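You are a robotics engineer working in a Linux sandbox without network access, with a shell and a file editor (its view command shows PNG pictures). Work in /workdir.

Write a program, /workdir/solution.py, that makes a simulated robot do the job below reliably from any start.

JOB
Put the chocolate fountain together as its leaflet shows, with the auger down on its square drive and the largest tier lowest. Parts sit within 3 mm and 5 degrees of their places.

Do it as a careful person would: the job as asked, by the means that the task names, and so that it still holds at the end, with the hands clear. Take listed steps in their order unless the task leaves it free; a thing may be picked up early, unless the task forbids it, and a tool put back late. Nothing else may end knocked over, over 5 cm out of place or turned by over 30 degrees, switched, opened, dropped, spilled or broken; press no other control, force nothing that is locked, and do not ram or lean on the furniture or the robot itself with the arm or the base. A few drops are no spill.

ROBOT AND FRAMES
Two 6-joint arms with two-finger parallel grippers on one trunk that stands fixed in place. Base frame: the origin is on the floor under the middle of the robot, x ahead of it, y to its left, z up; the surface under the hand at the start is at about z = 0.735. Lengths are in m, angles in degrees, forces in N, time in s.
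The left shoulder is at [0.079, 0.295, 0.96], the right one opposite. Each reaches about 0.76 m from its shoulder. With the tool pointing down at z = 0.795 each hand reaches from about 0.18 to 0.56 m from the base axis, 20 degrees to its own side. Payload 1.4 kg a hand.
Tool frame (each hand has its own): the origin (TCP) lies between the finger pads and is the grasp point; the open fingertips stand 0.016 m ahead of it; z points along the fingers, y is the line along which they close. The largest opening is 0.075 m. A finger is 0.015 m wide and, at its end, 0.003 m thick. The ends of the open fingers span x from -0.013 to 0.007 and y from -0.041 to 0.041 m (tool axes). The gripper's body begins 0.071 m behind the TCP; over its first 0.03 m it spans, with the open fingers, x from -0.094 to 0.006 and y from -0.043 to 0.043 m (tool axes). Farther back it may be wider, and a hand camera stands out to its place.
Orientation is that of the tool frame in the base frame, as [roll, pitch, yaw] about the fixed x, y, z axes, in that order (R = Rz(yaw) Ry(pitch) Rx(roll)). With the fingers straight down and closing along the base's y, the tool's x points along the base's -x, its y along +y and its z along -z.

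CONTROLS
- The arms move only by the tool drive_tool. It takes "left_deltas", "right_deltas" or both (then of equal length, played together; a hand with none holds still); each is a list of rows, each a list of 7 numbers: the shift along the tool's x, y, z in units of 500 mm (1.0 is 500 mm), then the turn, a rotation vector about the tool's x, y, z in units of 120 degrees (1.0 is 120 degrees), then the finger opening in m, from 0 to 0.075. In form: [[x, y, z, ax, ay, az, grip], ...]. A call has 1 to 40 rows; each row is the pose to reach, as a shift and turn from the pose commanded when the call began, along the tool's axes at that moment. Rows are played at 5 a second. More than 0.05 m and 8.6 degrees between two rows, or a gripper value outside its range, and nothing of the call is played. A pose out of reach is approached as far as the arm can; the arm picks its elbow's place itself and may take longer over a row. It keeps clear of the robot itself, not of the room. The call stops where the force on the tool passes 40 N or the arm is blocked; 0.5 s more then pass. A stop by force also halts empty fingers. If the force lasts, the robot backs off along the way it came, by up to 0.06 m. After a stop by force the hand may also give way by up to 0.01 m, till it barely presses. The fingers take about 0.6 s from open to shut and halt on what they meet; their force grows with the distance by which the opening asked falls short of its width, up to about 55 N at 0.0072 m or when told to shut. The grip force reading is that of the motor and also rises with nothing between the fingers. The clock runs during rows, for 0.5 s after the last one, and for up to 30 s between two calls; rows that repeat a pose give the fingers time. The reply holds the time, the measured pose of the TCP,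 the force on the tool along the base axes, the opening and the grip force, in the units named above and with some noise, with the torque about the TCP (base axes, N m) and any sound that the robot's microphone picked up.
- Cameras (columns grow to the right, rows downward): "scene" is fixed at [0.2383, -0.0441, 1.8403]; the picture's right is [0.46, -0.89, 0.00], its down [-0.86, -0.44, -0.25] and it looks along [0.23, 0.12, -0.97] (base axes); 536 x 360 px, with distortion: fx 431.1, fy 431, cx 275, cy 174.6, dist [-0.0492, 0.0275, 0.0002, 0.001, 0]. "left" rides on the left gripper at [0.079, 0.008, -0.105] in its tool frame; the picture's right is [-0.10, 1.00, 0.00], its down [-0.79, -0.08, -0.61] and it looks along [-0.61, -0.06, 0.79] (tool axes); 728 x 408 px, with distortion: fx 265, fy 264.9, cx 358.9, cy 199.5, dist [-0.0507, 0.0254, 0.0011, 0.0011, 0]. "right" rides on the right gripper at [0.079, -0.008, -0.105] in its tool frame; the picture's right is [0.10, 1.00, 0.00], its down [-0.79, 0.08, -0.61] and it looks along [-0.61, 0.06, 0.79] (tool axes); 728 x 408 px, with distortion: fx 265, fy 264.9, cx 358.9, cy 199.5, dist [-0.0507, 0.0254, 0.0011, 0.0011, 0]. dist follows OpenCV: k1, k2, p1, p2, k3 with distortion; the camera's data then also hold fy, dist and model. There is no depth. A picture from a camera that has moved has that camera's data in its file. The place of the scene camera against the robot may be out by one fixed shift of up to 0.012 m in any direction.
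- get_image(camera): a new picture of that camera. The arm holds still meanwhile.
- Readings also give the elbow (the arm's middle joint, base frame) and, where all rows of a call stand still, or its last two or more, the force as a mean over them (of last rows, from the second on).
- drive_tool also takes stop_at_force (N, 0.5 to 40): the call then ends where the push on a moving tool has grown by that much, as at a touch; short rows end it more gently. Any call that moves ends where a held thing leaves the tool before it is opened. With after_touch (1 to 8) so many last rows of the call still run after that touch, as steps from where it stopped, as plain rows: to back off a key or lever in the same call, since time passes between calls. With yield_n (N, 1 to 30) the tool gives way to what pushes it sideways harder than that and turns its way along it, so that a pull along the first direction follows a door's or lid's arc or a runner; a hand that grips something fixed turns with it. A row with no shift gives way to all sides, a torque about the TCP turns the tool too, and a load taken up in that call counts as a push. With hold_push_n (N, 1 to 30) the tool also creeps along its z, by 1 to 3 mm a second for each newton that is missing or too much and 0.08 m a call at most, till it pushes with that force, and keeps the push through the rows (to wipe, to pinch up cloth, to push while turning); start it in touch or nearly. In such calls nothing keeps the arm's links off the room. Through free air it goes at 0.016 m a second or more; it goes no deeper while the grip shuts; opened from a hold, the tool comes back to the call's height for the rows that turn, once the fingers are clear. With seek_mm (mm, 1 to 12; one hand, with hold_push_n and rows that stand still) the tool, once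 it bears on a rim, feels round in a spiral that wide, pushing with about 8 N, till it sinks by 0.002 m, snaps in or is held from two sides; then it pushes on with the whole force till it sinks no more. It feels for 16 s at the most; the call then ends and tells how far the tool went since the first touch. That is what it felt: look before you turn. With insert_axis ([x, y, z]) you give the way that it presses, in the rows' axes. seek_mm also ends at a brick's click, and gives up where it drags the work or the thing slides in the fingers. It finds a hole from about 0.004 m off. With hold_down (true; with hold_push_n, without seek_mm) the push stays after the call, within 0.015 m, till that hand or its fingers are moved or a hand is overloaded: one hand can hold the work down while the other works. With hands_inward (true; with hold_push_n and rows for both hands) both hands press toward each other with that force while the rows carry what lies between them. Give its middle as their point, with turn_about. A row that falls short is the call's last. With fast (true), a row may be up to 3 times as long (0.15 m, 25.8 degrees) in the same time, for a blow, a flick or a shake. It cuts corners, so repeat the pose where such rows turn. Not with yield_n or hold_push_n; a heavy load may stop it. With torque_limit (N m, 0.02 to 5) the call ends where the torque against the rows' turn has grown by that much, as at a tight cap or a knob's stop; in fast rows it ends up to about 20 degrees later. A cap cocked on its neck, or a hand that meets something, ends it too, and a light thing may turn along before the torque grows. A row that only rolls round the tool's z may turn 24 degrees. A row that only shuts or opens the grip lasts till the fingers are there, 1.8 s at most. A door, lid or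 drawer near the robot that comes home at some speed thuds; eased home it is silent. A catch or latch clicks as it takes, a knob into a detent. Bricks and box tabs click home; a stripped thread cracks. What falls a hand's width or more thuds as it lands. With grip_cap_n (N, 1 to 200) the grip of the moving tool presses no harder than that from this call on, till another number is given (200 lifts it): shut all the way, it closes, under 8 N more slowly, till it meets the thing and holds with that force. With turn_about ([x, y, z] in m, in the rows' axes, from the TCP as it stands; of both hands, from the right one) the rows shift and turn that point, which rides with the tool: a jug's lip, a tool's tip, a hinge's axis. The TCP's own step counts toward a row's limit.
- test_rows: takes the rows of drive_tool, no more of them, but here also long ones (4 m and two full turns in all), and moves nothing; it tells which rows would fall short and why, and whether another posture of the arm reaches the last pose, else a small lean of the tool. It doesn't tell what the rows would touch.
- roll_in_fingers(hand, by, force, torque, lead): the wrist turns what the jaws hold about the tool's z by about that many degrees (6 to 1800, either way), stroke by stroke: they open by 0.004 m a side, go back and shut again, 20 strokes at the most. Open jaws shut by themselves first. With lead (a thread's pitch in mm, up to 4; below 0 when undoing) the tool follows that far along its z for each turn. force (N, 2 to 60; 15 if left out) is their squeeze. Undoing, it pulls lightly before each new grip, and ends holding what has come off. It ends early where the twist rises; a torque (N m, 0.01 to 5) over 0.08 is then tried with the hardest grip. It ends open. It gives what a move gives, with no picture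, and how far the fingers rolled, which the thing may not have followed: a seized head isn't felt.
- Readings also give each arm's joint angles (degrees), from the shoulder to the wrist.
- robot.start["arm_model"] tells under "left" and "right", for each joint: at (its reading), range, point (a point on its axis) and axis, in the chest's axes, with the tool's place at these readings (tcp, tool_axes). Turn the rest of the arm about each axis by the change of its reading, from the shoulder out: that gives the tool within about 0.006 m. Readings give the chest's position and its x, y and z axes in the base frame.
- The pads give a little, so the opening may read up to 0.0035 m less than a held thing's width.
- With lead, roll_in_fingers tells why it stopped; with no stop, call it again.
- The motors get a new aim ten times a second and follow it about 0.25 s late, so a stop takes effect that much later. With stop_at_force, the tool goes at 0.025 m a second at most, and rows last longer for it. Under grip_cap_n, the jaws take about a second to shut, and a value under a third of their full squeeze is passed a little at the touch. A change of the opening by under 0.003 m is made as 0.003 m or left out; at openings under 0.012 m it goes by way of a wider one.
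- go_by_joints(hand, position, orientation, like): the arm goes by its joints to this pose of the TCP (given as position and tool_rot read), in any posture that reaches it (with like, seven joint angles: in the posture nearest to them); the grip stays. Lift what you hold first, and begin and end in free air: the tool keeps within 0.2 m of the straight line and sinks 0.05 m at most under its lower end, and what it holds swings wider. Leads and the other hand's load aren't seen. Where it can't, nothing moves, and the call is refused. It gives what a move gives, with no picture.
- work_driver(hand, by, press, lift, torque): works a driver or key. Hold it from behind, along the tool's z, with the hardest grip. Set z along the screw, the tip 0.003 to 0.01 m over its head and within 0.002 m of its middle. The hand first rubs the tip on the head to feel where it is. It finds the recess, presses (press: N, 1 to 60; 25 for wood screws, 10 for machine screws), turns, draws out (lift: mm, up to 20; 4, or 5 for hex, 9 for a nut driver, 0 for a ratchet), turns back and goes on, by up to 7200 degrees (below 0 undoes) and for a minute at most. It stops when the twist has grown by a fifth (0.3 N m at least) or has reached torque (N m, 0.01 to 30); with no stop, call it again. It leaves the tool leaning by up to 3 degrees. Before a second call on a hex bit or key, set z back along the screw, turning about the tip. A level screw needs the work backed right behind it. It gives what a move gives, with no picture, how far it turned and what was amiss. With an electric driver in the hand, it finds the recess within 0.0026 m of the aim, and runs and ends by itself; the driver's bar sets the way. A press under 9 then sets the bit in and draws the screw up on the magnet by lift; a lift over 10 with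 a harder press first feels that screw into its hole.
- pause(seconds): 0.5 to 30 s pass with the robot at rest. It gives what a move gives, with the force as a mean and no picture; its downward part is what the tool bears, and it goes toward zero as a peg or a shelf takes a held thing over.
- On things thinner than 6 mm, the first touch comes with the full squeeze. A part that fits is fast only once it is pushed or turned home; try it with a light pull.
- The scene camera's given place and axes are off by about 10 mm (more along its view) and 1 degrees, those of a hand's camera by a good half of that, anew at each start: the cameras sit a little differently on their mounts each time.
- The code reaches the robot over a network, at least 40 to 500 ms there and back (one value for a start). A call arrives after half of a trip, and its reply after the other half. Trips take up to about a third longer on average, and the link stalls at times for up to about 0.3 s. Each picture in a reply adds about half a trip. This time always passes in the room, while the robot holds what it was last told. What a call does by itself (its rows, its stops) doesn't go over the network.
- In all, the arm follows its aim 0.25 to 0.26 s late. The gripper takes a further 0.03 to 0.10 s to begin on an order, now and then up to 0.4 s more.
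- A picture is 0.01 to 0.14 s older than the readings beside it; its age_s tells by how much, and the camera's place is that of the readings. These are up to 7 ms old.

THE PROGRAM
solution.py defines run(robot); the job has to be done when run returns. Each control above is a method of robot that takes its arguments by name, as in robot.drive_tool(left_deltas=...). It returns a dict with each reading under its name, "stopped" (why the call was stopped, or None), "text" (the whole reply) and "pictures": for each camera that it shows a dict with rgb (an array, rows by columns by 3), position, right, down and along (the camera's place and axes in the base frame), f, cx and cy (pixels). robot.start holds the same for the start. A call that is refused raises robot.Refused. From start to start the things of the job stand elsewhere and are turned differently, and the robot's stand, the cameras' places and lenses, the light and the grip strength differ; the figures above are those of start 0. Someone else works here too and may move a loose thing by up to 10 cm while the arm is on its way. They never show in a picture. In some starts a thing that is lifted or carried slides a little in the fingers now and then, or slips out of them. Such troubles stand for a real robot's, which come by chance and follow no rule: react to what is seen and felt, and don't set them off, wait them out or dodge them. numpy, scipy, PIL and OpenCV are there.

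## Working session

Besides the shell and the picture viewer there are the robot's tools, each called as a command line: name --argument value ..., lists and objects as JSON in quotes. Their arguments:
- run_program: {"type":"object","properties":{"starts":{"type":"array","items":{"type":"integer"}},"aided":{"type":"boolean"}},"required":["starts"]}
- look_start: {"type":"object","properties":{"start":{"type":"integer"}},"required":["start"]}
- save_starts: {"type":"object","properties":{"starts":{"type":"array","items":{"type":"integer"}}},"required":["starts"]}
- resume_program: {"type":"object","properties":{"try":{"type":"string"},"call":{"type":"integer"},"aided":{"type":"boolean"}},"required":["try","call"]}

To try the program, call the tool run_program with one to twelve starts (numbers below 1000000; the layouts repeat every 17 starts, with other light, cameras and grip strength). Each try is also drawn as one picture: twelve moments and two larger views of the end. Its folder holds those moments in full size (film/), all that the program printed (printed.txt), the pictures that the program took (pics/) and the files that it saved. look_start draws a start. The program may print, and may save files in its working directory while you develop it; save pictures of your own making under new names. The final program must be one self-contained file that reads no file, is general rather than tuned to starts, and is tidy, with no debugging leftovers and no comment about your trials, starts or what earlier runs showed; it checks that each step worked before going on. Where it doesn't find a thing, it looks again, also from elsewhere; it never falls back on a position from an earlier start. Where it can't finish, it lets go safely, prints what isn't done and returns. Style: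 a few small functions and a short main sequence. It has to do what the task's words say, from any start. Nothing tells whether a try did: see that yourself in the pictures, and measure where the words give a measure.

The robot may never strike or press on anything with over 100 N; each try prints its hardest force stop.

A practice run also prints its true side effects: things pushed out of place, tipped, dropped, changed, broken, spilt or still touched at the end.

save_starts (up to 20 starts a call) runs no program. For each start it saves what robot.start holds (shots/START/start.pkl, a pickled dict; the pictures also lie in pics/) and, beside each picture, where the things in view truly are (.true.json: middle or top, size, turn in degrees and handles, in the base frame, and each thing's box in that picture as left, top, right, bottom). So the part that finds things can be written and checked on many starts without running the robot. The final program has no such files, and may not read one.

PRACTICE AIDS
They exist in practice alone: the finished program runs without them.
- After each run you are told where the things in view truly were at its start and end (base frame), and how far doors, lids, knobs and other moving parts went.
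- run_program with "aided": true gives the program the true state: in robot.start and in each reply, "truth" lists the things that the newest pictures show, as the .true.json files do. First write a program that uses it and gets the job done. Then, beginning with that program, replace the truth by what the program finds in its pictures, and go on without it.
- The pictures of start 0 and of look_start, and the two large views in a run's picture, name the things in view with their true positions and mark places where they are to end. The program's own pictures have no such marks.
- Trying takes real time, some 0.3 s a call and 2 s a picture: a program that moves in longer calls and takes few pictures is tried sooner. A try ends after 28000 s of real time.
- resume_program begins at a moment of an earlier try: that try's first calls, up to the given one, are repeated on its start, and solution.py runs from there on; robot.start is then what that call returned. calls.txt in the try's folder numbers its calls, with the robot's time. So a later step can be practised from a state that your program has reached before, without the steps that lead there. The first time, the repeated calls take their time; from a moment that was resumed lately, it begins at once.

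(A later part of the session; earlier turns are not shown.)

View /workdir/tmp/a.png

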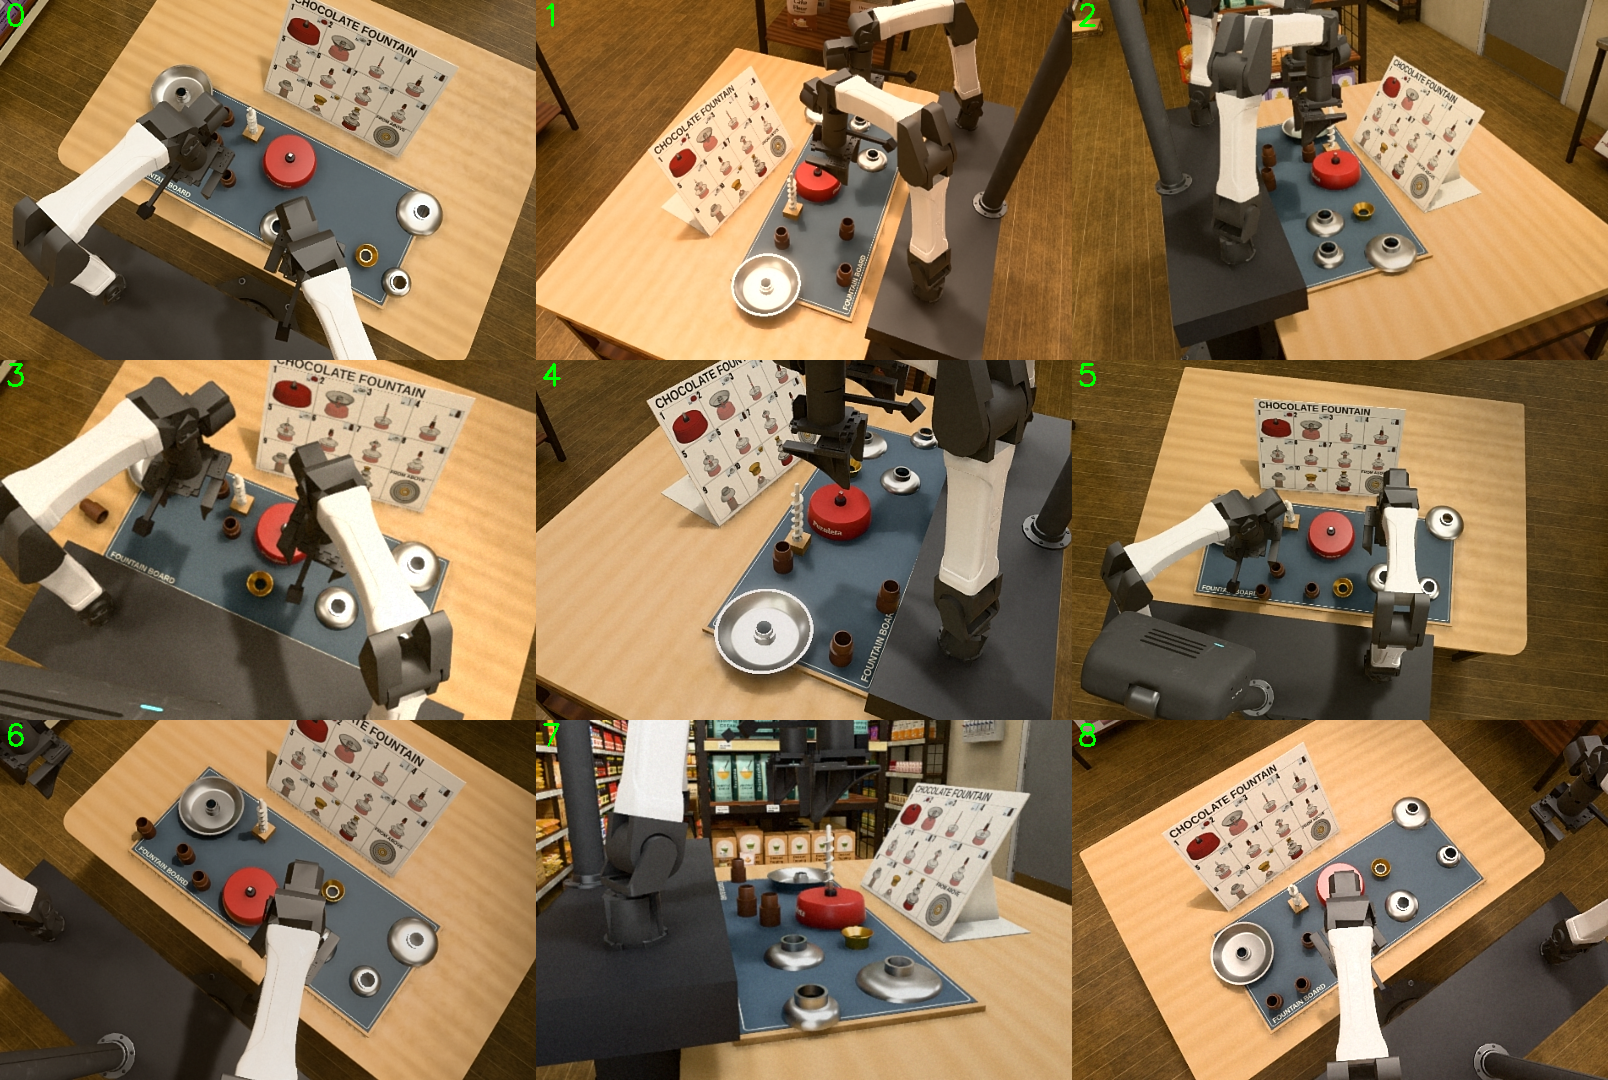

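View /workdir/tmp/b.png

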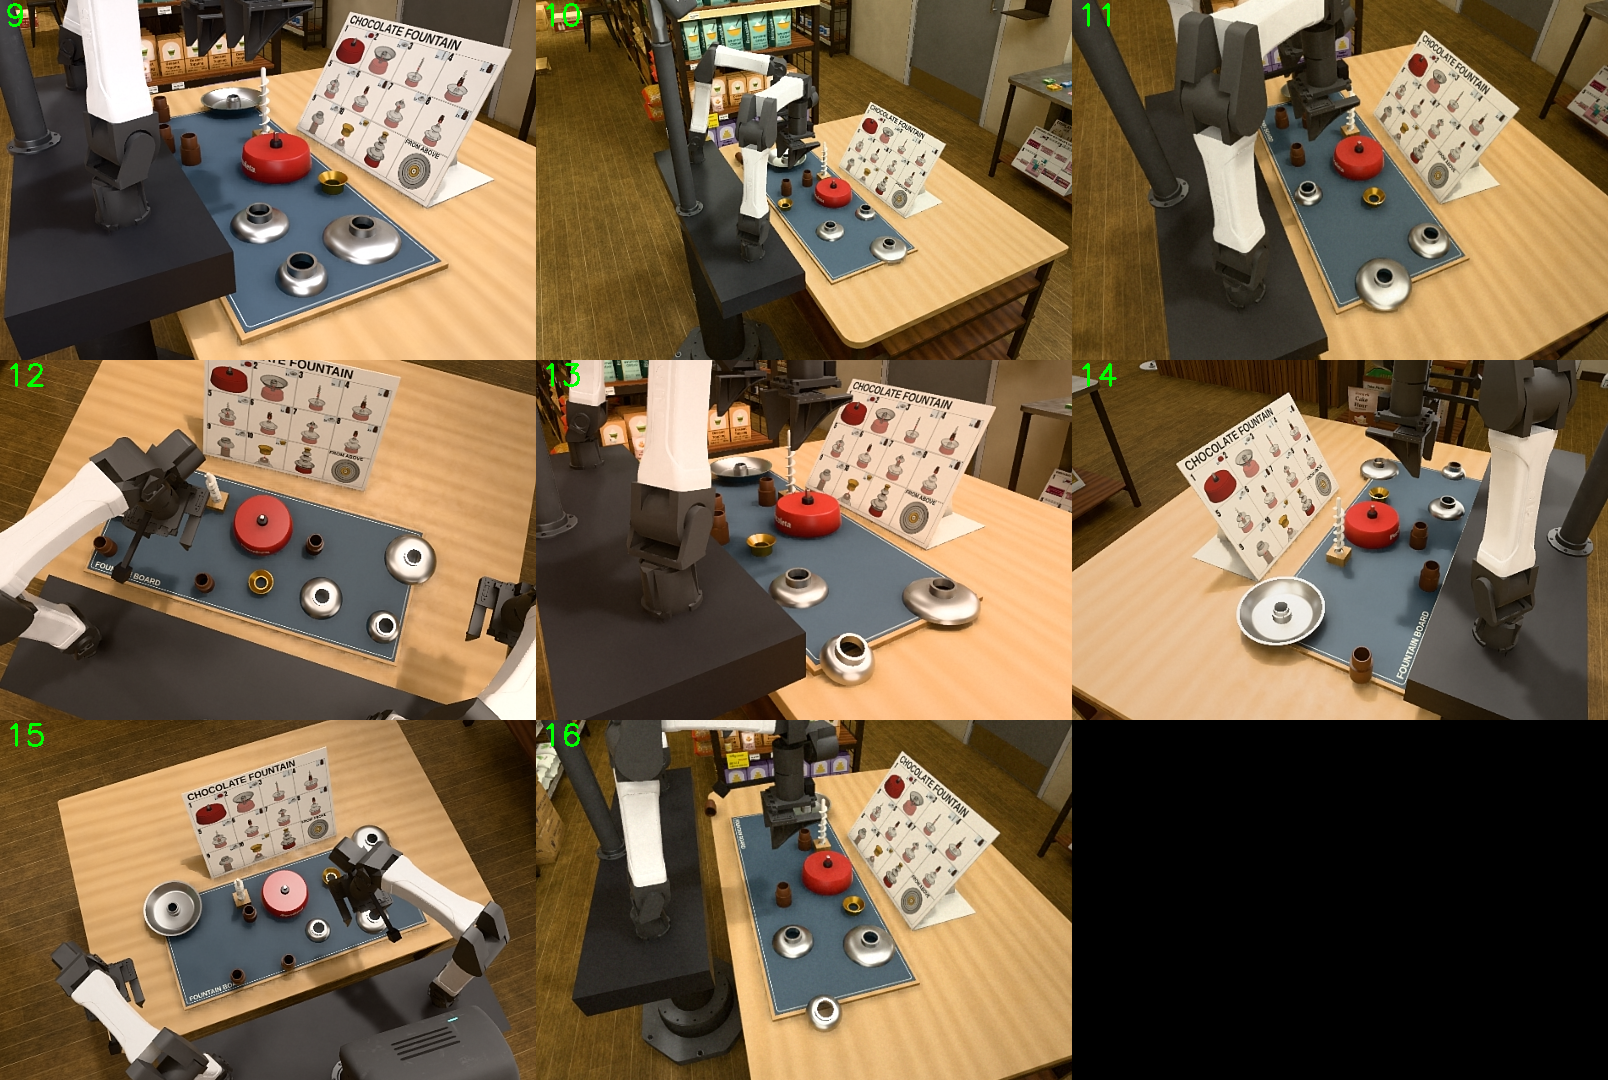

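```bash
cd /workdir; cat > solution.py <<'E'
import numpy as np, cv2, pickle
from scipy.spatial.transform import Rotation as Rot
def R_of(e): return Rot.from_euler('xyz',e,degrees=True).as_matrix()
DOWN=np.diag([-1.,1,-1])
def rz(a): return Rot.from_euler('z',a,degrees=True).as_matrix()
def ry(a): return Rot.from_euler('y',a,degrees=True).as_matrix()
class Arm:
    def __init__(s,robot,side):
        s.r=robot;s.side=side
        s.p=np.array(robot.start[side+'_position']);s.R=R_of(robot.start[side+'_tool_rot']);s.g=0.075
    def rows(s,p,R,step=0.04):
        d=s.R.T@(np.array(p)-s.p);w=Rot.from_matrix(s.R.T@R).as_rotvec(degrees=True)
        n=int(max(np.linalg.norm(d)/step,np.linalg.norm(w)/7))+1
        return [list(d*(i/n)/0.5)+list(w*(i/n)/120)+[s.g] for i in range(1,n+1)]
    def go(s,p,R,**k):
        rows=s.rows(p,R);rows+=[rows[-1]]*2
        o=s.r.drive_tool(**{s.side+'_deltas':rows},**k)
        s.p=np.array(p,float);s.R=R
        print('go',s.side,np.round(p,4),np.round(Rot.from_matrix(R).as_euler('xyz',degrees=True),1),o[s.side+'_position'],o[s.side+'_tool_rot'],o['stopped'],o[s.side+'_joint angles'],o[s.side+'_wrist_force'],list(o['pictures']))
        return o
def run(robot):
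    L=Arm(robot,'left');R=Arm(robot,'right')
    print(robot.start.keys())
    o=L.go([0.3,0.35,1.0],DOWN)
    print(o['text'])
    print(robot.test_rows(left_deltas=L.rows([0.4,0.0,1.15],DOWN)))
    R.go([0.4,-0.1,1.0],ry(-20)@DOWN)
    o=robot.get_image(camera='right');print(o['text'],o.keys())
    for y in (-0.1,0.0,0.08):
      for z,x in ((0.99,0.56),(0.92,0.53)):
        if y>0.05 and z<0.95: continue
        R.go([x,y,z],ry(-20)@DOWN)
        robot.get_image(camera='right')
    robot.get_image(camera='scene')
E
```

```text
(no output)
```

run_program --starts '[2]' --aided true

```text
start 2: the program ran to its end; ended at 15 s after 15 calls; force stops 0; side effects: none; picture: runs/002_start2/film.png
truly, at the start (base frame, m): fountain base middle [0.386, 0.03, 0.787], turned -90.0 degrees; tower tube middle [0.222, 0.17, 0.777], turned 77.0 degrees; basin middle [0.387, 0.305, 0.763], turned -90.0 degrees; tower tube middle [0.193, 0.051, 0.777], turned -19.0 degrees; auger middle [0.416, 0.155, 0.833], turned -90.0 degrees; medium tier middle [0.289, -0.156, 0.763], turned -91.0 degrees; large tier middle [0.399, -0.308, 0.763], turned -18.0 degrees; tower tube middle [0.34, 0.146, 0.777], turned 142.0 degrees; crown middle [0.39, -0.163, 0.759], turned -15.0 degrees; small tier middle [0.259, -0.27, 0.763], turned -90.0 degrees; fountain board middle [0.326, 0.03, 0.753], turned -90.0 degrees; fountain leaflet middle [0.622, 0.017, 0.868], turned -85.0 degrees
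truly, at the end (base frame, m): fountain base middle [0.386, 0.03, 0.787], turned -90.0 degrees; tower tube middle [0.222, 0.17, 0.777], turned 77.0 degrees; basin middle [0.387, 0.305, 0.763], turned -90.0 degrees; tower tube middle [0.193, 0.051, 0.777], turned -19.0 degrees; auger middle [0.416, 0.155, 0.833], turned -90.0 degrees; medium tier middle [0.289, -0.156, 0.763], turned -91.0 degrees; large tier middle [0.399, -0.308, 0.763], turned -18.0 degrees; tower tube middle [0.34, 0.146, 0.777], turned 142.0 degrees; crown middle [0.39, -0.163, 0.759], turned -15.0 degrees; small tier middle [0.259, -0.27, 0.763], turned -90.0 degrees; fountain leaflet middle [0.622, 0.017, 0.868], turned -85.0 degrees; fountain board middle [0.326, 0.03, 0.753], turned -90.0 degrees
 'tilt': 0, 'foot_top_z': [0.747, 0.807]}, {'name': 'basin', 'centre': [0.387, 0.305, 0.763], 'size': [0.17, 0.17, 0.032], 'yaw': -90.0, 'tilt': 0, 'foot_top_z': [0.747, 0.779]}, {'name': 'tower tube', 'centre': [0.193, 0.051, 0.777], 'size': [0.042, 0.042, 0.06], 'yaw': -19.0, 'tilt': 0, 'foot_top_z': [0.747, 0.807]}, {'name': 'auger', 'centre': [0.416, 0.155, 0.833], 'size': [0.024, 0.024, 0.172], 'yaw': -90.0, 'tilt': 0, 'foot_top_z': [0.747, 0.919]}, {'name': 'medium tier', 'centre': [0.289, -0.156, 0.763], 'size': [0.101, 0.101, 0.032], 'yaw': -91.0, 'tilt': 0, 'foot_top_z': [0.747, 0.779]}, {'name': 'large tier', 'centre': [0.399, -0.308, 0.763], 'size': [0.125, 0.125, 0.032], 'yaw': -18.0, 'tilt': 0, 'foot_top_z': [0.747, 0.779]}, {'name': 'tower tube', 'centre': [0.34, 0.146, 0.777], 'size': [0.042, 0.042, 0.06], 'yaw': 142.0, 'tilt': 0, 'foot_top_z': [0.747, 0.807]}, {'name': 'crown', 'centre': [0.39, -0.163, 0.759], 'size': [0.057, 0.057, 0.024], 'yaw': -15.0, 'tilt': 0, 'foot_top_z': [0.747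, 0.771]}, {'name': 'small tier', 'centre': [0.259, -0.27, 0.763], 'size': [0.077, 0.077, 0.032], 'yaw': -90.0, 'tilt': 0, 'foot_top_z': [0.747, 0.779]}, {'name': 'fountain board', 'centre': [0.326, 0.03, 0.753], 'size': [0.76, 0.33, 0.036], 'yaw': -90.0, 'tilt': 0, 'foot_top_z': [0.735, 0.771]}, {'name': 'fountain leaflet', 'centre': [0.622, 0.017, 0.868], 'size': [0.42, 0.193, 0.265], 'yaw': -85.0, 'tilt': 0, 'foot_top_z': [0.735, 1.0]}], 'pictures': {}}
go right [ 0.4 -0.1  1. ] [180.  20. 180.] [0.3982, -0.0995, 0.9998] [179.6, 19.7, 179.8] None [31.7, 19.5, 0.0, 76.8, 66.6, 100.0, 30.3] [-1.5, -0.3, 0.3] []
taken dict_keys(['stopped', 'text', 'taken', 'truth', 'pictures'])
go right [ 0.56 -0.1   0.99] [180.  20. 180.] [0.5293, -0.0958, 0.9898] [178.7, 23.2, 179.3] None [24.3, 55.8, 0.0, 19.4, 83.0, 98.4, 23.2] [-1.7, -1.8, -2.4] []
go right [ 0.53 -0.1   0.92] [180.  20. 180.] [0.4868, -0.0995, 0.9209] [179.8, 19.8, 179.7] None [25.9, 38.0, 0.0, 67.0, 56.9, 98.4, 24.8] [1.2, 0.8, 1.7] []
go right [0.56 0.   0.99] [180.  20. 180.] [0.5051, -0.0401, 0.9583] [179.6, 20.8, -179.9] None [31.2, 59.3, 0.0, 19.9, 82.6, 100.2, 29.4] [1.0, -0.6, -1.7] []
go right [0.53 0.   0.92] [180.  20. 180.] [0.4747, -0.0435, 0.894] [179.6, 20.4, 179.8] None [32.7, 42.7, 0.0, 65.3, 54.5, 100.6, 31.2] [0.0, 0.2, 0.5] []
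go right [0.56 0.08 0.99] [180.  20. 180.] [0.4901, 0.0015, 0.9317] [179.7, 20.5, -179.9] None [36.1, 62.7, 0.0, 19.5, 80.7, 101.7, 34.2] [-2.0, -0.6, -0.6] []
```

look_start --start 9

```text
clock: 0.0
left_position: [0.2703, 0.0428, 0.9846]
left_tool_rot: [-179.8, 0.3, 179.8]
left_wrist_force: [-0.4, -0.1, 0.7]
left_wrist_torque: [0.0, -0.03, -0.02]
left_finger_gap: 0.0749
left_finger_force: 0.0
left_joint angles: [45.4, 19.6, 0.0, 80.4, 79.7, 90.1, 45.2]
left_elbow: [0.136, 0.223, 1.2089]
right_position: [0.2806, -0.1796, 1.0292]
right_tool_rot: [179.7, -0.1, -179.9]
right_wrist_force: [-0.3, 0.9, 0.3]
right_wrist_torque: [0.0, 0.03, -0.06]
right_finger_gap: 0.0749
right_finger_force: 0.0
right_joint angles: [24.3, 4.9, 0.0, 88.2, 86.8, 89.7, 24.2]
right_elbow: [0.0991, -0.282, 1.2231]
chest position: [-0.0, -0.0001, 0.96]
chest axes: [[1.0, 0.0, 0.0], [0.0, 1.0, 0.0], [0.0, 0.0, 1.0]]
pictures: runs/003_start9/pics/000_scene.png, runs/003_start9/pics/000_right.png, runs/003_start9/pics/000_left.png
```

```bash
cd /workdir; cut -c1-900 runs/002_start2/printed.txt; cat runs/002_start2/calls.txt | cut -c1-200; ls -R runs/002_start2
```

```text
dict_keys(['stopped', 'text', 'clock', 'left_position', 'left_tool_rot', 'left_wrist_force', 'left_wrist_torque', 'left_finger_gap', 'left_finger_force', 'left_joint angles', 'left_elbow', 'right_position', 'right_tool_rot', 'right_wrist_force', 'right_wrist_torque', 'right_finger_gap', 'right_finger_force', 'right_joint angles', 'right_elbow', 'chest position', 'chest axes', 'truth', 'pictures', 'arm_model'])
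go left [0.3  0.35 1.  ] [180.   0. 180.] [0.3004, 0.3503, 0.9999] [179.3, 0.4, -180.0] None [-9.7, 3.3, 0.0, 96.7, 79.5, 90.6, -9.7] [-0.6, -0.2, -1.0] []
clock: 2.1
left_position: [0.3004, 0.3503, 0.9999]
left_tool_rot: [179.3, 0.4, -180.0]
left_wrist_force: [-0.6, -0.2, -1.0]
left_mean force: [-1.63, -0.07, -1.1]
left_wrist_torque: [0.01, -0.02, 0.04]
left_finger_gap: 0.075
left_finger_force: 0.1
left_joint angles: [-9.7, 3.3, 0.0, 96.7, 79.5, 90.6, -9.7]
left_elbow: [0.0951, 0.3059, 1.2238]
right_position: [0.2604, -0.0798, 0.9847]
right_tool_rot: [179.4, 0.0, -179.8]
right_wrist_force: [0.7, 0.0, 0.4]
right_mean force: [0.02, -0.16, -0.04]
right_wrist_torque: [-0.02, -0.01, 0.0]
right_finger_gap: 0.075
right_finger_force: 0.1
right_joint angles: [41.8, 12.1, 0.0, 90.1, 77.4, 89.6, 41.7]
right_elbow: [0.1159, -0.25, 1.2179]
left joints allow a turn about the tool's z of: [110.0, -130.0]
chest position: [0.0003, 0.0001, 0.9599]
chest axes: [[1.0, 0.0, 0.0], [0.0, 1.0, 0.0], [0.0, 0.0, 1.0]]
{'stopped': None, 'text': 'left hand would fall short: row 3, 4, 5, 6, 7, 8, 9, 10 (row 3: joint 4 at its end (1 is at the shoulder); short by 0.03 m and 0.0 degrees; no clear posture reaches the last pose from here)', 'left hand would fall short': 'row 3, 4, 5, 6, 7, 8, 9, 10 (row 3: joint 4 at its end (1 is at the shoulder); short by 0.03 m and 0.0 degrees; no clear posture reaches the last pose from here)', 'truth': [{'name': 'fountain base', 'centre': [0.386, 0.03, 0.787], 'size': [0.144, 0.144, 0.08], 'yaw': -90.0, 'tilt': 0, 'foot_top_z': [0.747, 0.827]}, {'name': 'tower tube', 'centre': [0.222, 0.17, 0.777], 'size': [0.042, 0.042, 0.06], 'yaw': 77.0, 'tilt': 0, 'foot_top_z': [0.747, 0.807]}, {'name': 'basin', 'centre': [0.387, 0.305, 0.763], 'size': [0.17, 0.17, 0.032], 'yaw':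 -90.0, 'tilt': 0, 'foot_top_z': [0.747, 0.779]}, {'name': 'tower tube', 'centre': [0.193, 0.051, 0.777], 
go right [ 0.4 -0.1  1. ] [180.  20. 180.] [0.3982, -0.0995, 0.9998] [179.6, 19.7, 179.8] None [31.7, 19.5, 0.0, 76.8, 66.6, 100.0, 30.3] [-1.5, -0.3, 0.3] []
taken dict_keys(['stopped', 'text', 'taken', 'truth', 'pictures'])
go right [ 0.56 -0.1   0.99] [180.  20. 180.] [0.5293, -0.0958, 0.9898] [178.7, 23.2, 179.3] None [24.3, 55.8, 0.0, 19.4, 83.0, 98.4, 23.2] [-1.7, -1.8, -2.4] []
go right [ 0.53 -0.1   0.92] [180.  20. 180.] [0.4868, -0.0995, 0.9209] [179.8, 19.8, 179.7] None [25.9, 38.0, 0.0, 67.0, 56.9, 98.4, 24.8] [1.2, 0.8, 1.7] []
go right [0.56 0.   0.99] [180.  20. 180.] [0.5051, -0.0401, 0.9583] [179.6, 20.8, -179.9] None [31.2, 59.3, 0.0, 19.9, 82.6, 100.2, 29.4] [1.0, -0.6, -1.7] []
go right [0.53 0.   0.92] [180.  20. 180.] [0.4747, -0.0435, 0.894] [179.6, 20.4, 179.8] None [32.7, 42.7, 0.0, 65.3, 54.5, 100.6, 31.2] [0.0, 0.2, 0.5] []
go right [0.56 0.08 0.99] [180.  20. 180.] [0.4901, 0.0015, 0.9317] [179.7, 20.5, -179.9] None [36.1, 62.7, 0.0, 19.5, 80.7, 101.7, 34.2] [-2.0, -0.6, -0.6] []
1 2.1 s drive_tool
2 2.3 s test_rows
3 4.4 s drive_tool
4 4.6 s get_image
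5 6.3 s drive_tool
6 6.6 s get_image
7 8.4 s drive_tool
8 8.6 s get_image
9 10.2 s drive_tool
10 10.5 s get_image
11 12.3 s drive_tool
12 12.6 s get_image
13 14.0 s drive_tool
14 14.3 s get_image
15 14.7 s get_image
runs/002_start2:
calls.txt
film
film.png
pics
printed.txt
solution.py

runs/002_start2/film:
00_0s.png
01_0s.png
02_6s.png
03_6s.png
04_6s.png
05_12s.png
06_12s.png
07_15s.png
08_15s.png
09_15s.png
10_15s.png
11_15s.png

runs/002_start2/pics:
000_left.json
000_left.png
000_right.json
000_right.png
000_scene.json
000_scene.png
004_right.json
004_right.png
007_right.json
007_right.png
009_right.json
009_right.png
011_right.json
011_right.png
014_right.json
014_right.png
016_right.json
016_right.png
017_scene.json
017_scene.png
```

View /workdir/runs/002_start2/film.png

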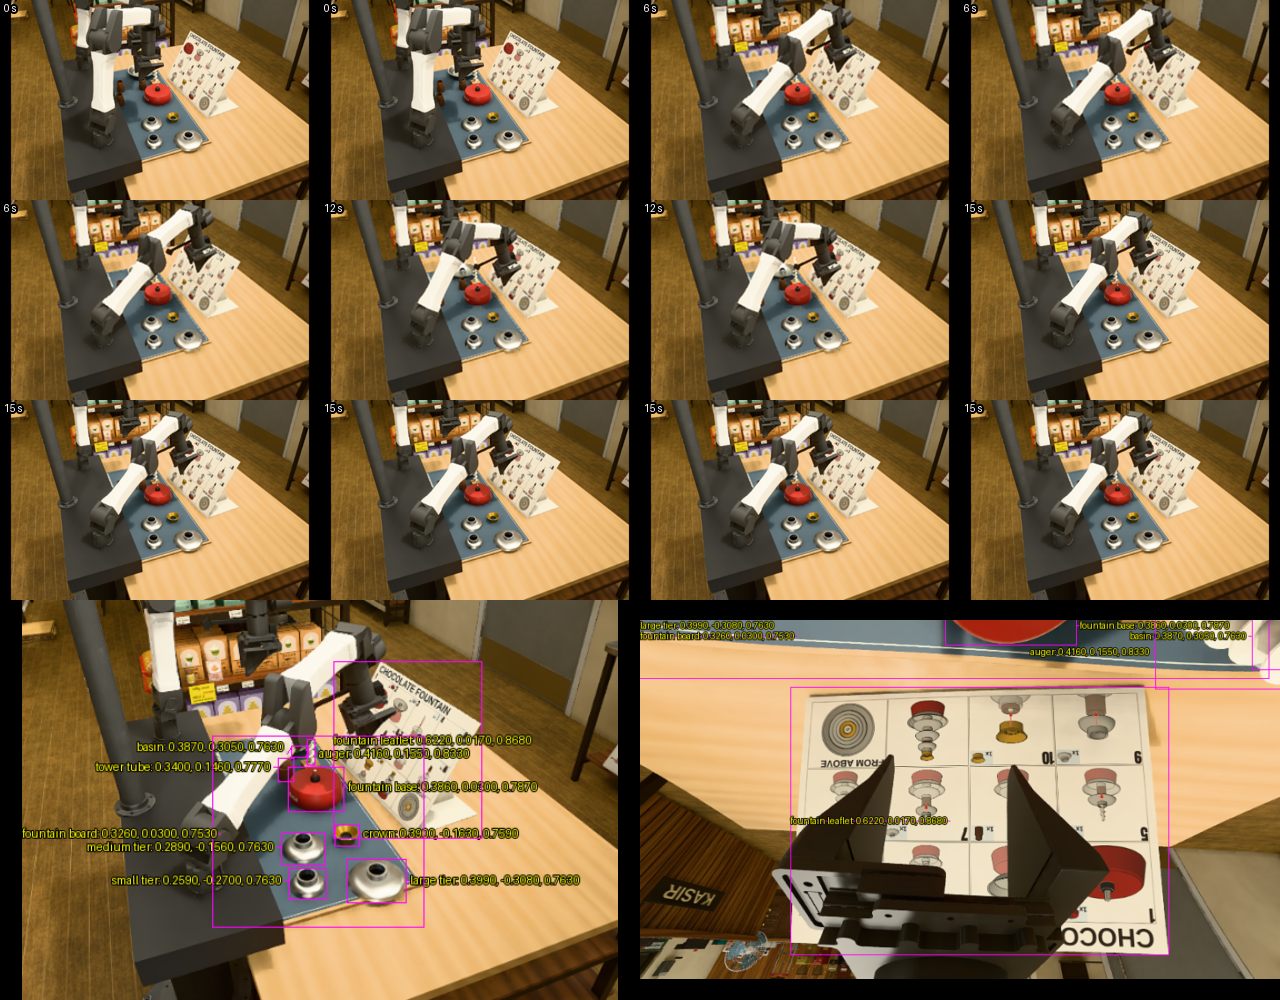

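```bash
cd /workdir; python3 -c "
import cv2,numpy as np
ims=[cv2.imread(f'runs/002_start2/pics/{n}_right.png')[::-1,::-1] for n in('007','009','014','016')]
ims=[cv2.resize(i,None,fx=1.35,fy=1.35,interpolation=cv2.INTER_CUBIC) for i in ims]
cv2.imwrite('tmp/a.png',np.vstack([np.hstack(ims[:2]),np.hstack(ims[2:])]))
i=cv2.imread('shots/9/pics/000_scene.png')[0:215,295:520]
cv2.imwrite('tmp/b.png',cv2.resize(i,None,fx=5,fy=5,interpolation=cv2.INTER_CUBIC))
"
```

```text
(no output)
```

View /workdir/tmp/a.png

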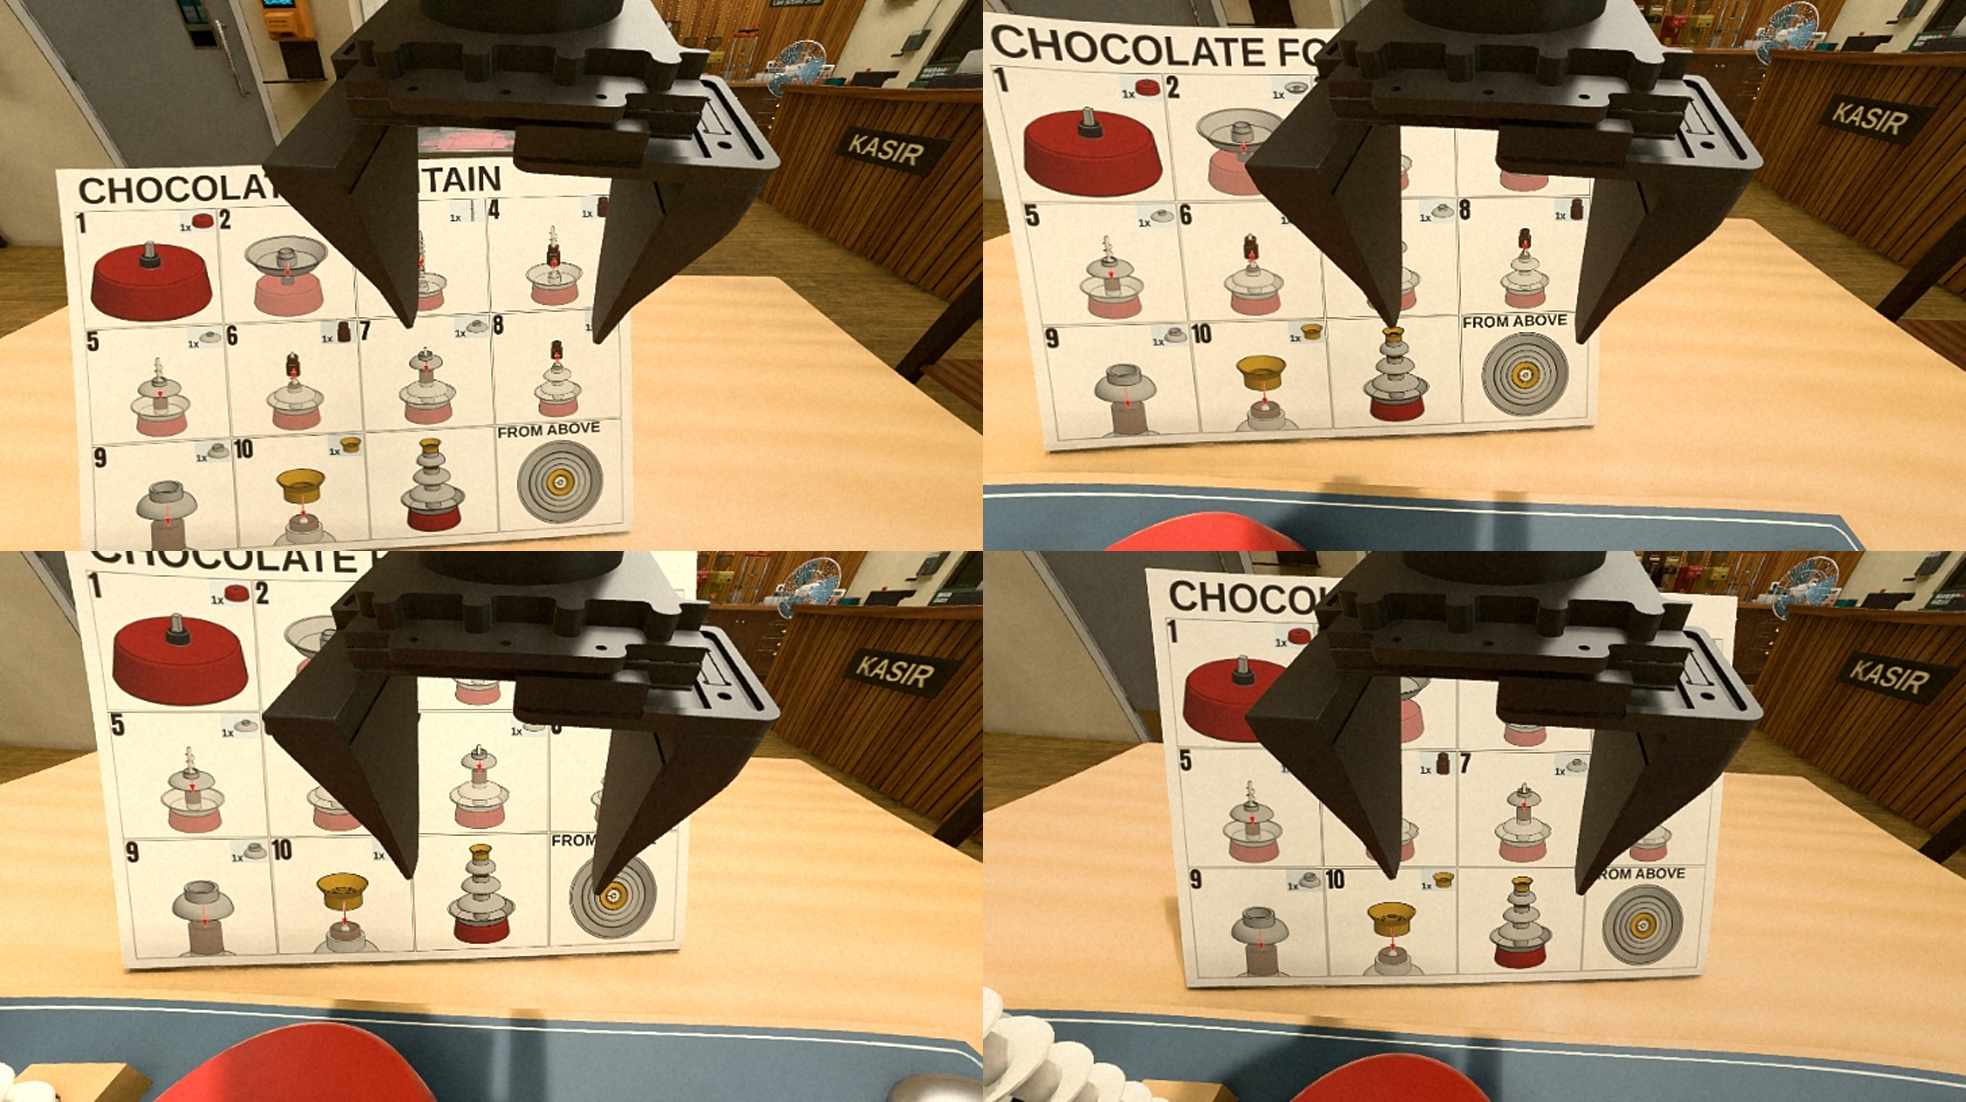

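View /workdir/tmp/b.png

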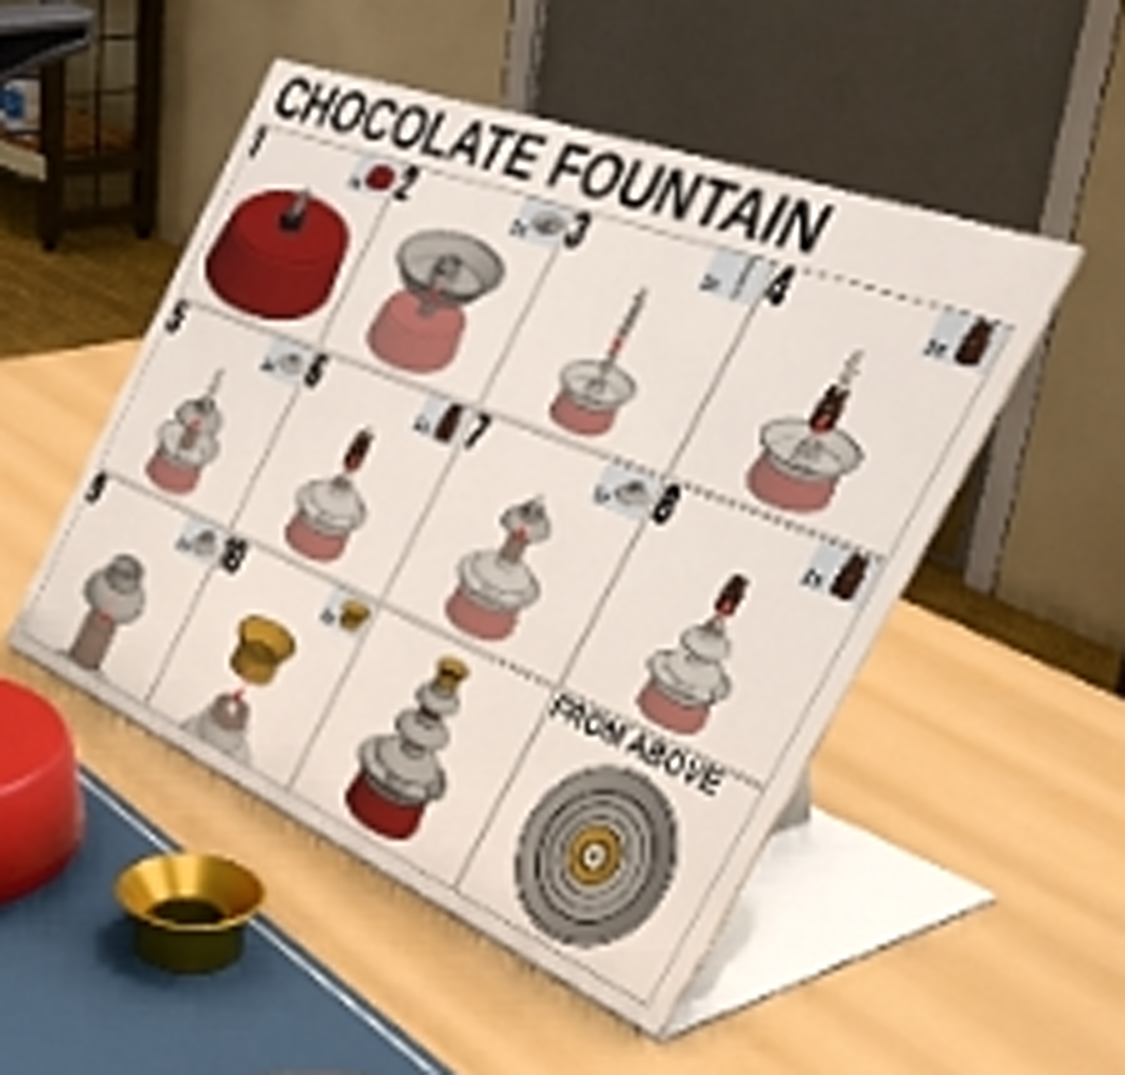

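```bash
cd /workdir; mkdir -p dev; cat > dev/base.py <<'E'
import numpy as np, cv2, pickle
from scipy.spatial.transform import Rotation as Rot
np.set_printoptions(precision=4,suppress=True,linewidth=200)
UP=np.array([0,0,1.])
def R_of(e): return Rot.from_euler('xyz',e,degrees=True).as_matrix()
DOWN=np.diag([-1.,1,-1])
def rz(a): return Rot.from_euler('z',a,degrees=True).as_matrix()
def ry(a): return Rot.from_euler('y',a,degrees=True).as_matrix()
def rx(a): return Rot.from_euler('x',a,degrees=True).as_matrix()
def tool(head,tilt): return rz(head)@ry(-tilt)@DOWN
def unit(v): return v/np.linalg.norm(v,axis=-1,keepdims=True)
LIM=np.array([[-148,173],[-88,118],[2,175],[-88,88],[2,178],[-118,118]])
def ik(side,p,R):
    s=1 if side=='left' else -1
    w=np.array(p)-0.0442*R[:,0]-0.1661*R[:,2]-[0.06,0.3*s,0.96]
    az=np.arctan2(w[1],w[0]);e=np.array([np.cos(az),np.sin(az),0]);n=np.cross(UP,e)
    z=R[:,2];pitch=np.arctan2(z@e,z[2])%(2*np.pi);out=np.arcsin(np.clip(z@n,-1,1))
    r=w@e-0.02-0.074*np.sin(pitch);h=w[2]-0.074*np.cos(pitch)
    a,b=0.264,0.2522
    c=(r*r+h*h-a*a-b*b)/(2*a*b)
    if abs(c)>1: return None
    el=np.arccos(c);q2=np.arctan2(r,h)-np.arctan2(b*np.sin(el),a+b*np.cos(el))
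    q3=el+np.radians(13.76)
    x0=np.cos(pitch)*e-np.sin(pitch)*UP
    q6=np.arctan2(np.cross(x0,R[:,0])@z,x0@R[:,0])
    return np.degrees([-s*az,q2,q3,pitch-q2-q3,np.pi/2+s*out,-s*q6])
def ok(side,p,R,m=3):
    q=ik(side,p,R)
    return q is not None and np.all(q>LIM[:,0]+m) and np.all(q<LIM[:,1]-m) and q[2]>28
LOG=[]
class Arm:
    def __init__(s,robot,side):
        s.r=robot;s.side=side;s.o=robot.start
        s.p=np.array(robot.start[side+'_position']);s.R=R_of(robot.start[side+'_tool_rot']);s.g=0.075 if robot.start[side+'_finger_gap']>0.07 else 0
    def rows(s,p,R,step=0.03):
        d=s.R.T@(np.array(p)-s.p);w=Rot.from_matrix(s.R.T@R).as_rotvec(degrees=True)
        n=int(max(np.linalg.norm(d)/step,np.linalg.norm(w)/7))+1
        return [list(d*(i/n)/0.5)+list(w*(i/n)/120)+[s.g] for i in range(1,n+1)]
    def go(s,p=None,R=None,g=None,step=0.03,**k):
        if p is None:p=s.p
        if R is None:R=s.R
        if g is not None:s.g=g
        if not ok(s.side,p,R,1):
            print('unreachable',s.side,p,ik(s.side,p,R));return None
        rows=s.rows(p,R,step);rows+=[rows[-1]]*2
        o=s.o=s.r.drive_tool(**{s.side+'_deltas':rows},**k)
        s.p=np.array(p,float);s.R=R
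        print('go',s.side,s.p,'err',np.round((o[s.side+'_position']-s.p)*1000,1),np.round(Rot.from_matrix(R_of(o[s.side+'_tool_rot'])@R.T).as_rotvec(degrees=True),1),o['stopped'],o[s.side+'_joint angles'],o.get(s.side+'_mean force',o[s.side+'_wrist_force']),o[s.side+'_finger_gap'],o[s.side+'_finger_force'])
        if o['stopped']:
            s.p=np.array(o[s.side+'_position']);s.R=R_of(o[s.side+'_tool_rot'])
        return o
    def cam(s,c,head,tilt,**k):
        R=tool(head,tilt)
        return s.go(np.array(c)-R@[0.079,0.008 if s.side=='left' else -0.008,-0.105],R,**k)
    def snap(s,tag=''):
        o=s.r.get_image(camera=s.side)
        LOG.append(dict(tag=tag,side=s.side,pic=o['pictures'][s.side],truth=o.get('truth'),read={k:v for k,v in s.o.items() if k not in('pictures','truth')}))
        pickle.dump(LOG,open('log.pkl','wb'))
        return LOG[-1]
E
cat > dev/e1.py <<'E'
def run(robot):
    L=Arm(robot,'left');R=Arm(robot,'right')
    for a in (L,R): print(ik(a.side,a.p,a.R),robot.start[a.side+'_joint angles'])
    # gripper views
    R.go([0.35,-0.25,1.02],tool(30,30))
    L.go([0.45,0.15,1.08],tool(0,50))
    R.cam([0.36,-0.12,1.12],85,52);R.snap('grip')
    L.go(g=0.036);R.snap('grip');L.snap('own')
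    L.go(g=0.0);R.snap('grip');L.snap('own')
    L.go([0.40,0.10,1.10],tool(-80,80),g=0.036);R.snap('grip')
    L.go([0.40,0.08,1.04],tool(-80,30),g=0.036);R.snap('grip')
    L.go([0.35,0.3,1.0],tool(0,20),g=0.075)
    # parts views
    for c,h,t in(([0.20,-0.05,0.95],20,15),([0.20,-0.05,0.90],20,35),([0.19,-0.05,0.86],22,50)):
        R.cam(c,h,t) and R.snap('base')
    R.cam([0.25,-0.2,0.98],0,20);R.snap('tiers')
    for c,h,t in(([0.26,-0.16,0.9],0,10),([0.26,-0.16,0.83],0,45),([0.26,-0.31,0.83],0,45),([0.30,-0.31,0.91],0,0),([0.39,-0.31,0.93],0,-30),([0.39,-0.163,0.93],0,-30),([0.26,-0.27,0.93],0,-30),([0.3,-0.1,1.03],0,-10),([0.37,0.02,0.99],40,-15)):
        R.cam(c,h,t) and R.snap('tiers')
    R.go([0.35,-0.25,1.0],tool(0,20))
    for c,h,t in(([0.28,0.3,0.95],0,10),([0.38,0.305,0.935],0,-30),([0.25,0.305,0.85],0,35),([0.25,0.32,0.95],-50,25),([0.25,0.30,0.85],-50,45),([0.25,0.32,0.95],-50,25),([0.222,0.25,0.97],-80,0),([0.222,0.175,0.96],-80,-30)):
        L.cam(c,h,t) and L.snap('left')
E
cat dev/base.py dev/e1.py > solution.py
```

```text
(no output)
```

run_program --starts '[2]' --aided true

```text
start 2: the program ran to its end; ended at 77 s after 52 calls; force stops 0; side effects: none; picture: runs/004_start2/film.png
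truly, at the start (base frame, m): fountain base middle [0.386, 0.03, 0.787], turned -90.0 degrees; tower tube middle [0.222, 0.17, 0.777], turned 77.0 degrees; basin middle [0.387, 0.305, 0.763], turned -90.0 degrees; tower tube middle [0.193, 0.051, 0.777], turned -19.0 degrees; auger middle [0.416, 0.155, 0.833], turned -90.0 degrees; medium tier middle [0.289, -0.156, 0.763], turned -91.0 degrees; large tier middle [0.399, -0.308, 0.763], turned -18.0 degrees; tower tube middle [0.34, 0.146, 0.777], turned 142.0 degrees; crown middle [0.39, -0.163, 0.759], turned -15.0 degrees; small tier middle [0.259, -0.27, 0.763], turned -90.0 degrees; fountain board middle [0.326, 0.03, 0.753], turned -90.0 degrees; fountain leaflet middle [0.622, 0.017, 0.868], turned -85.0 degrees
truly, at the end (base frame, m): fountain base middle [0.386, 0.03, 0.787], turned -90.0 degrees; tower tube middle [0.222, 0.17, 0.777], turned 77.0 degrees; basin middle [0.387, 0.305, 0.763], turned -90.0 degrees; tower tube middle [0.193, 0.051, 0.777], turned -19.0 degrees; auger middle [0.416, 0.155, 0.833], turned -90.0 degrees; medium tier middle [0.289, -0.156, 0.763], turned -91.0 degrees; large tier middle [0.399, -0.308, 0.763], turned -18.0 degrees; tower tube middle [0.34, 0.146, 0.777], turned 142.0 degrees; crown middle [0.39, -0.163, 0.759], turned -15.0 degrees; small tier middle [0.259, -0.27, 0.763], turned -90.0 degrees; fountain board middle [0.326, 0.03, 0.753], turned -90.0 degrees; fountain leaflet middle [0.622, 0.017, 0.868], turned -85.0 degrees
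 113.8, 43.4, 97.3, 19.9] [-2.03, -0.43, -0.42] 0.075 0.0
go right [ 0.356  -0.152   0.8103] err [-2.3 -4.   2.6] [-0.9  2.  -0.2] None [25.0, 24.6, 0.0, 113.7, 34.9, 94.2, 24.9] [-1.16, -0.69, 0.61] 0.075 0.1
go right [ 0.3901 -0.152   0.8116] err [-1.  -2.1 -1. ] [-0.8  2.3 -0.5] None [30.9, 14.1, 0.0, 140.4, -12.5, 111.2, 23.6] [1.09, 0.64, 0.01] 0.075 0.0
go right [ 0.3901 -0.302   0.8116] err [-2.9 -0.9  1.1] [-0.8  2.2 -0.4] None [0.0, 6.0, 0.0, 151.6, -20.5, 90.9, -0.3] [0.77, 0.38, -0.48] 0.075 0.0
go right [ 0.379 -0.302  0.805] err [-2.3 -1.2  3.4] [-0.6  1.6 -0.2] None [-0.2, 31.2, 0.0, 105.9, 44.6, 90.6, 0.0] [-1.62, 0.25, 0.03] 0.075 0.0
unreachable right [ 0.4059 -0.302   0.7996] [-0.2452 67.4198 53.8716 88.7084 90.1226 -0.2124]
unreachable right [ 0.4059 -0.155   0.7996] [17.2407 75.6925 36.9922 96.188  81.4778 15.043 ]
go right [ 0.2759 -0.262   0.7996] err [ 1.1 -3.   6.8] [-1.   1.4 -0.4] None [6.1, 41.4, 0.0, 104.6, 65.3, 87.5, 6.0] [-1.11, -0.37, 0.18] 0.075 0.0
go right [ 0.3596 -0.092   0.9129] err [ 2.7 -0.9  0.4] [-0.6  2.  -0.6] None [28.7, 41.7, 0.0, 66.0, 83.1, 84.7, 28.8] [-2.48, -1.23, -0.42] 0.075 0.1
unreachable right [0.4025 0.0577 0.8681] None
go right [ 0.35 -0.25  1.  ] err [4.9 2.3 2.3] [-0.8  2.6 -0.6] None [10.8, -0.1, 0.0, 99.0, 64.1, 94.1, 10.6] [1.18, 0.4, 1.23] 0.075 0.0
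go left [0.376  0.292  0.8603] err [-0.3  0.8  1.8] [-0.  -0.4 -0.1] None [1.2, 14.9, 0.0, 114.3, 40.4, 90.2, 1.1] [-0.34, 0.37, 0.32] 0.075 0.1
go left [0.3959 0.297  0.8046] err [1.8 0.1 0.2] [ 0.2 -0.9 -0.2] None [0.4, 63.3, 0.0, 60.3, 85.6, 90.0, 0.3] [-2.89, -0.19, 0.44] 0.075 0.0
go left [0.3749 0.297  0.8093] err [ 0.3 -0.1 -1.2] [-0.1  0.6 -0.1] None [0.6, 6.7, 0.0, 146.2, -7.3, 90.2, 0.5] [1.13, 0.16, -0.84] 0.075 0.0
go left [0.3184 0.226  0.8882] err [-1.1  1.5 -3.4] [0.3 0.6 0.7] None [11.9, -7.2, 0.0, 133.7, 33.8, 75.2, -34.9] [0.08, -0.12, -0.99] 0.075 0.0
go left [0.3275 0.1952 0.8316] err [1.2 0.  2. ] [ 0.5 -0.5  0. ] None [10.6, -5.3, 0.0, 155.3, -8.0, 63.7, -30.5] [0.45, -0.23, 0.76] 0.075 0.0
go left [0.3184 0.226  0.8882] err [-1.2  0.8 -0.9] [-0.2  0.3  0.3] None [11.7, -7.8, 0.0, 133.8, 34.0, 74.7, -35.1] [-0.58, 0.19, -0.39] 0.075 0.0
go left [0.2278 0.1708 0.865 ] err [-1.7  1.2 -0.4] [-0.3  0.  -0. ] None [44.4, 0.2, 0.0, 131.7, 48.0, 89.7, -35.6] [-0.54, 0.54, 0.09] 0.075 0.1
go left [0.2169 0.1579 0.8296] err [-0.1  0.3 -0.3] [-0.8  0.  -0. ] None [55.5, 31.6, 0.0, 113.3, 62.2, 101.5, -21.7] [-0.24, 1.5, 0.47] 0.075 0.0
```

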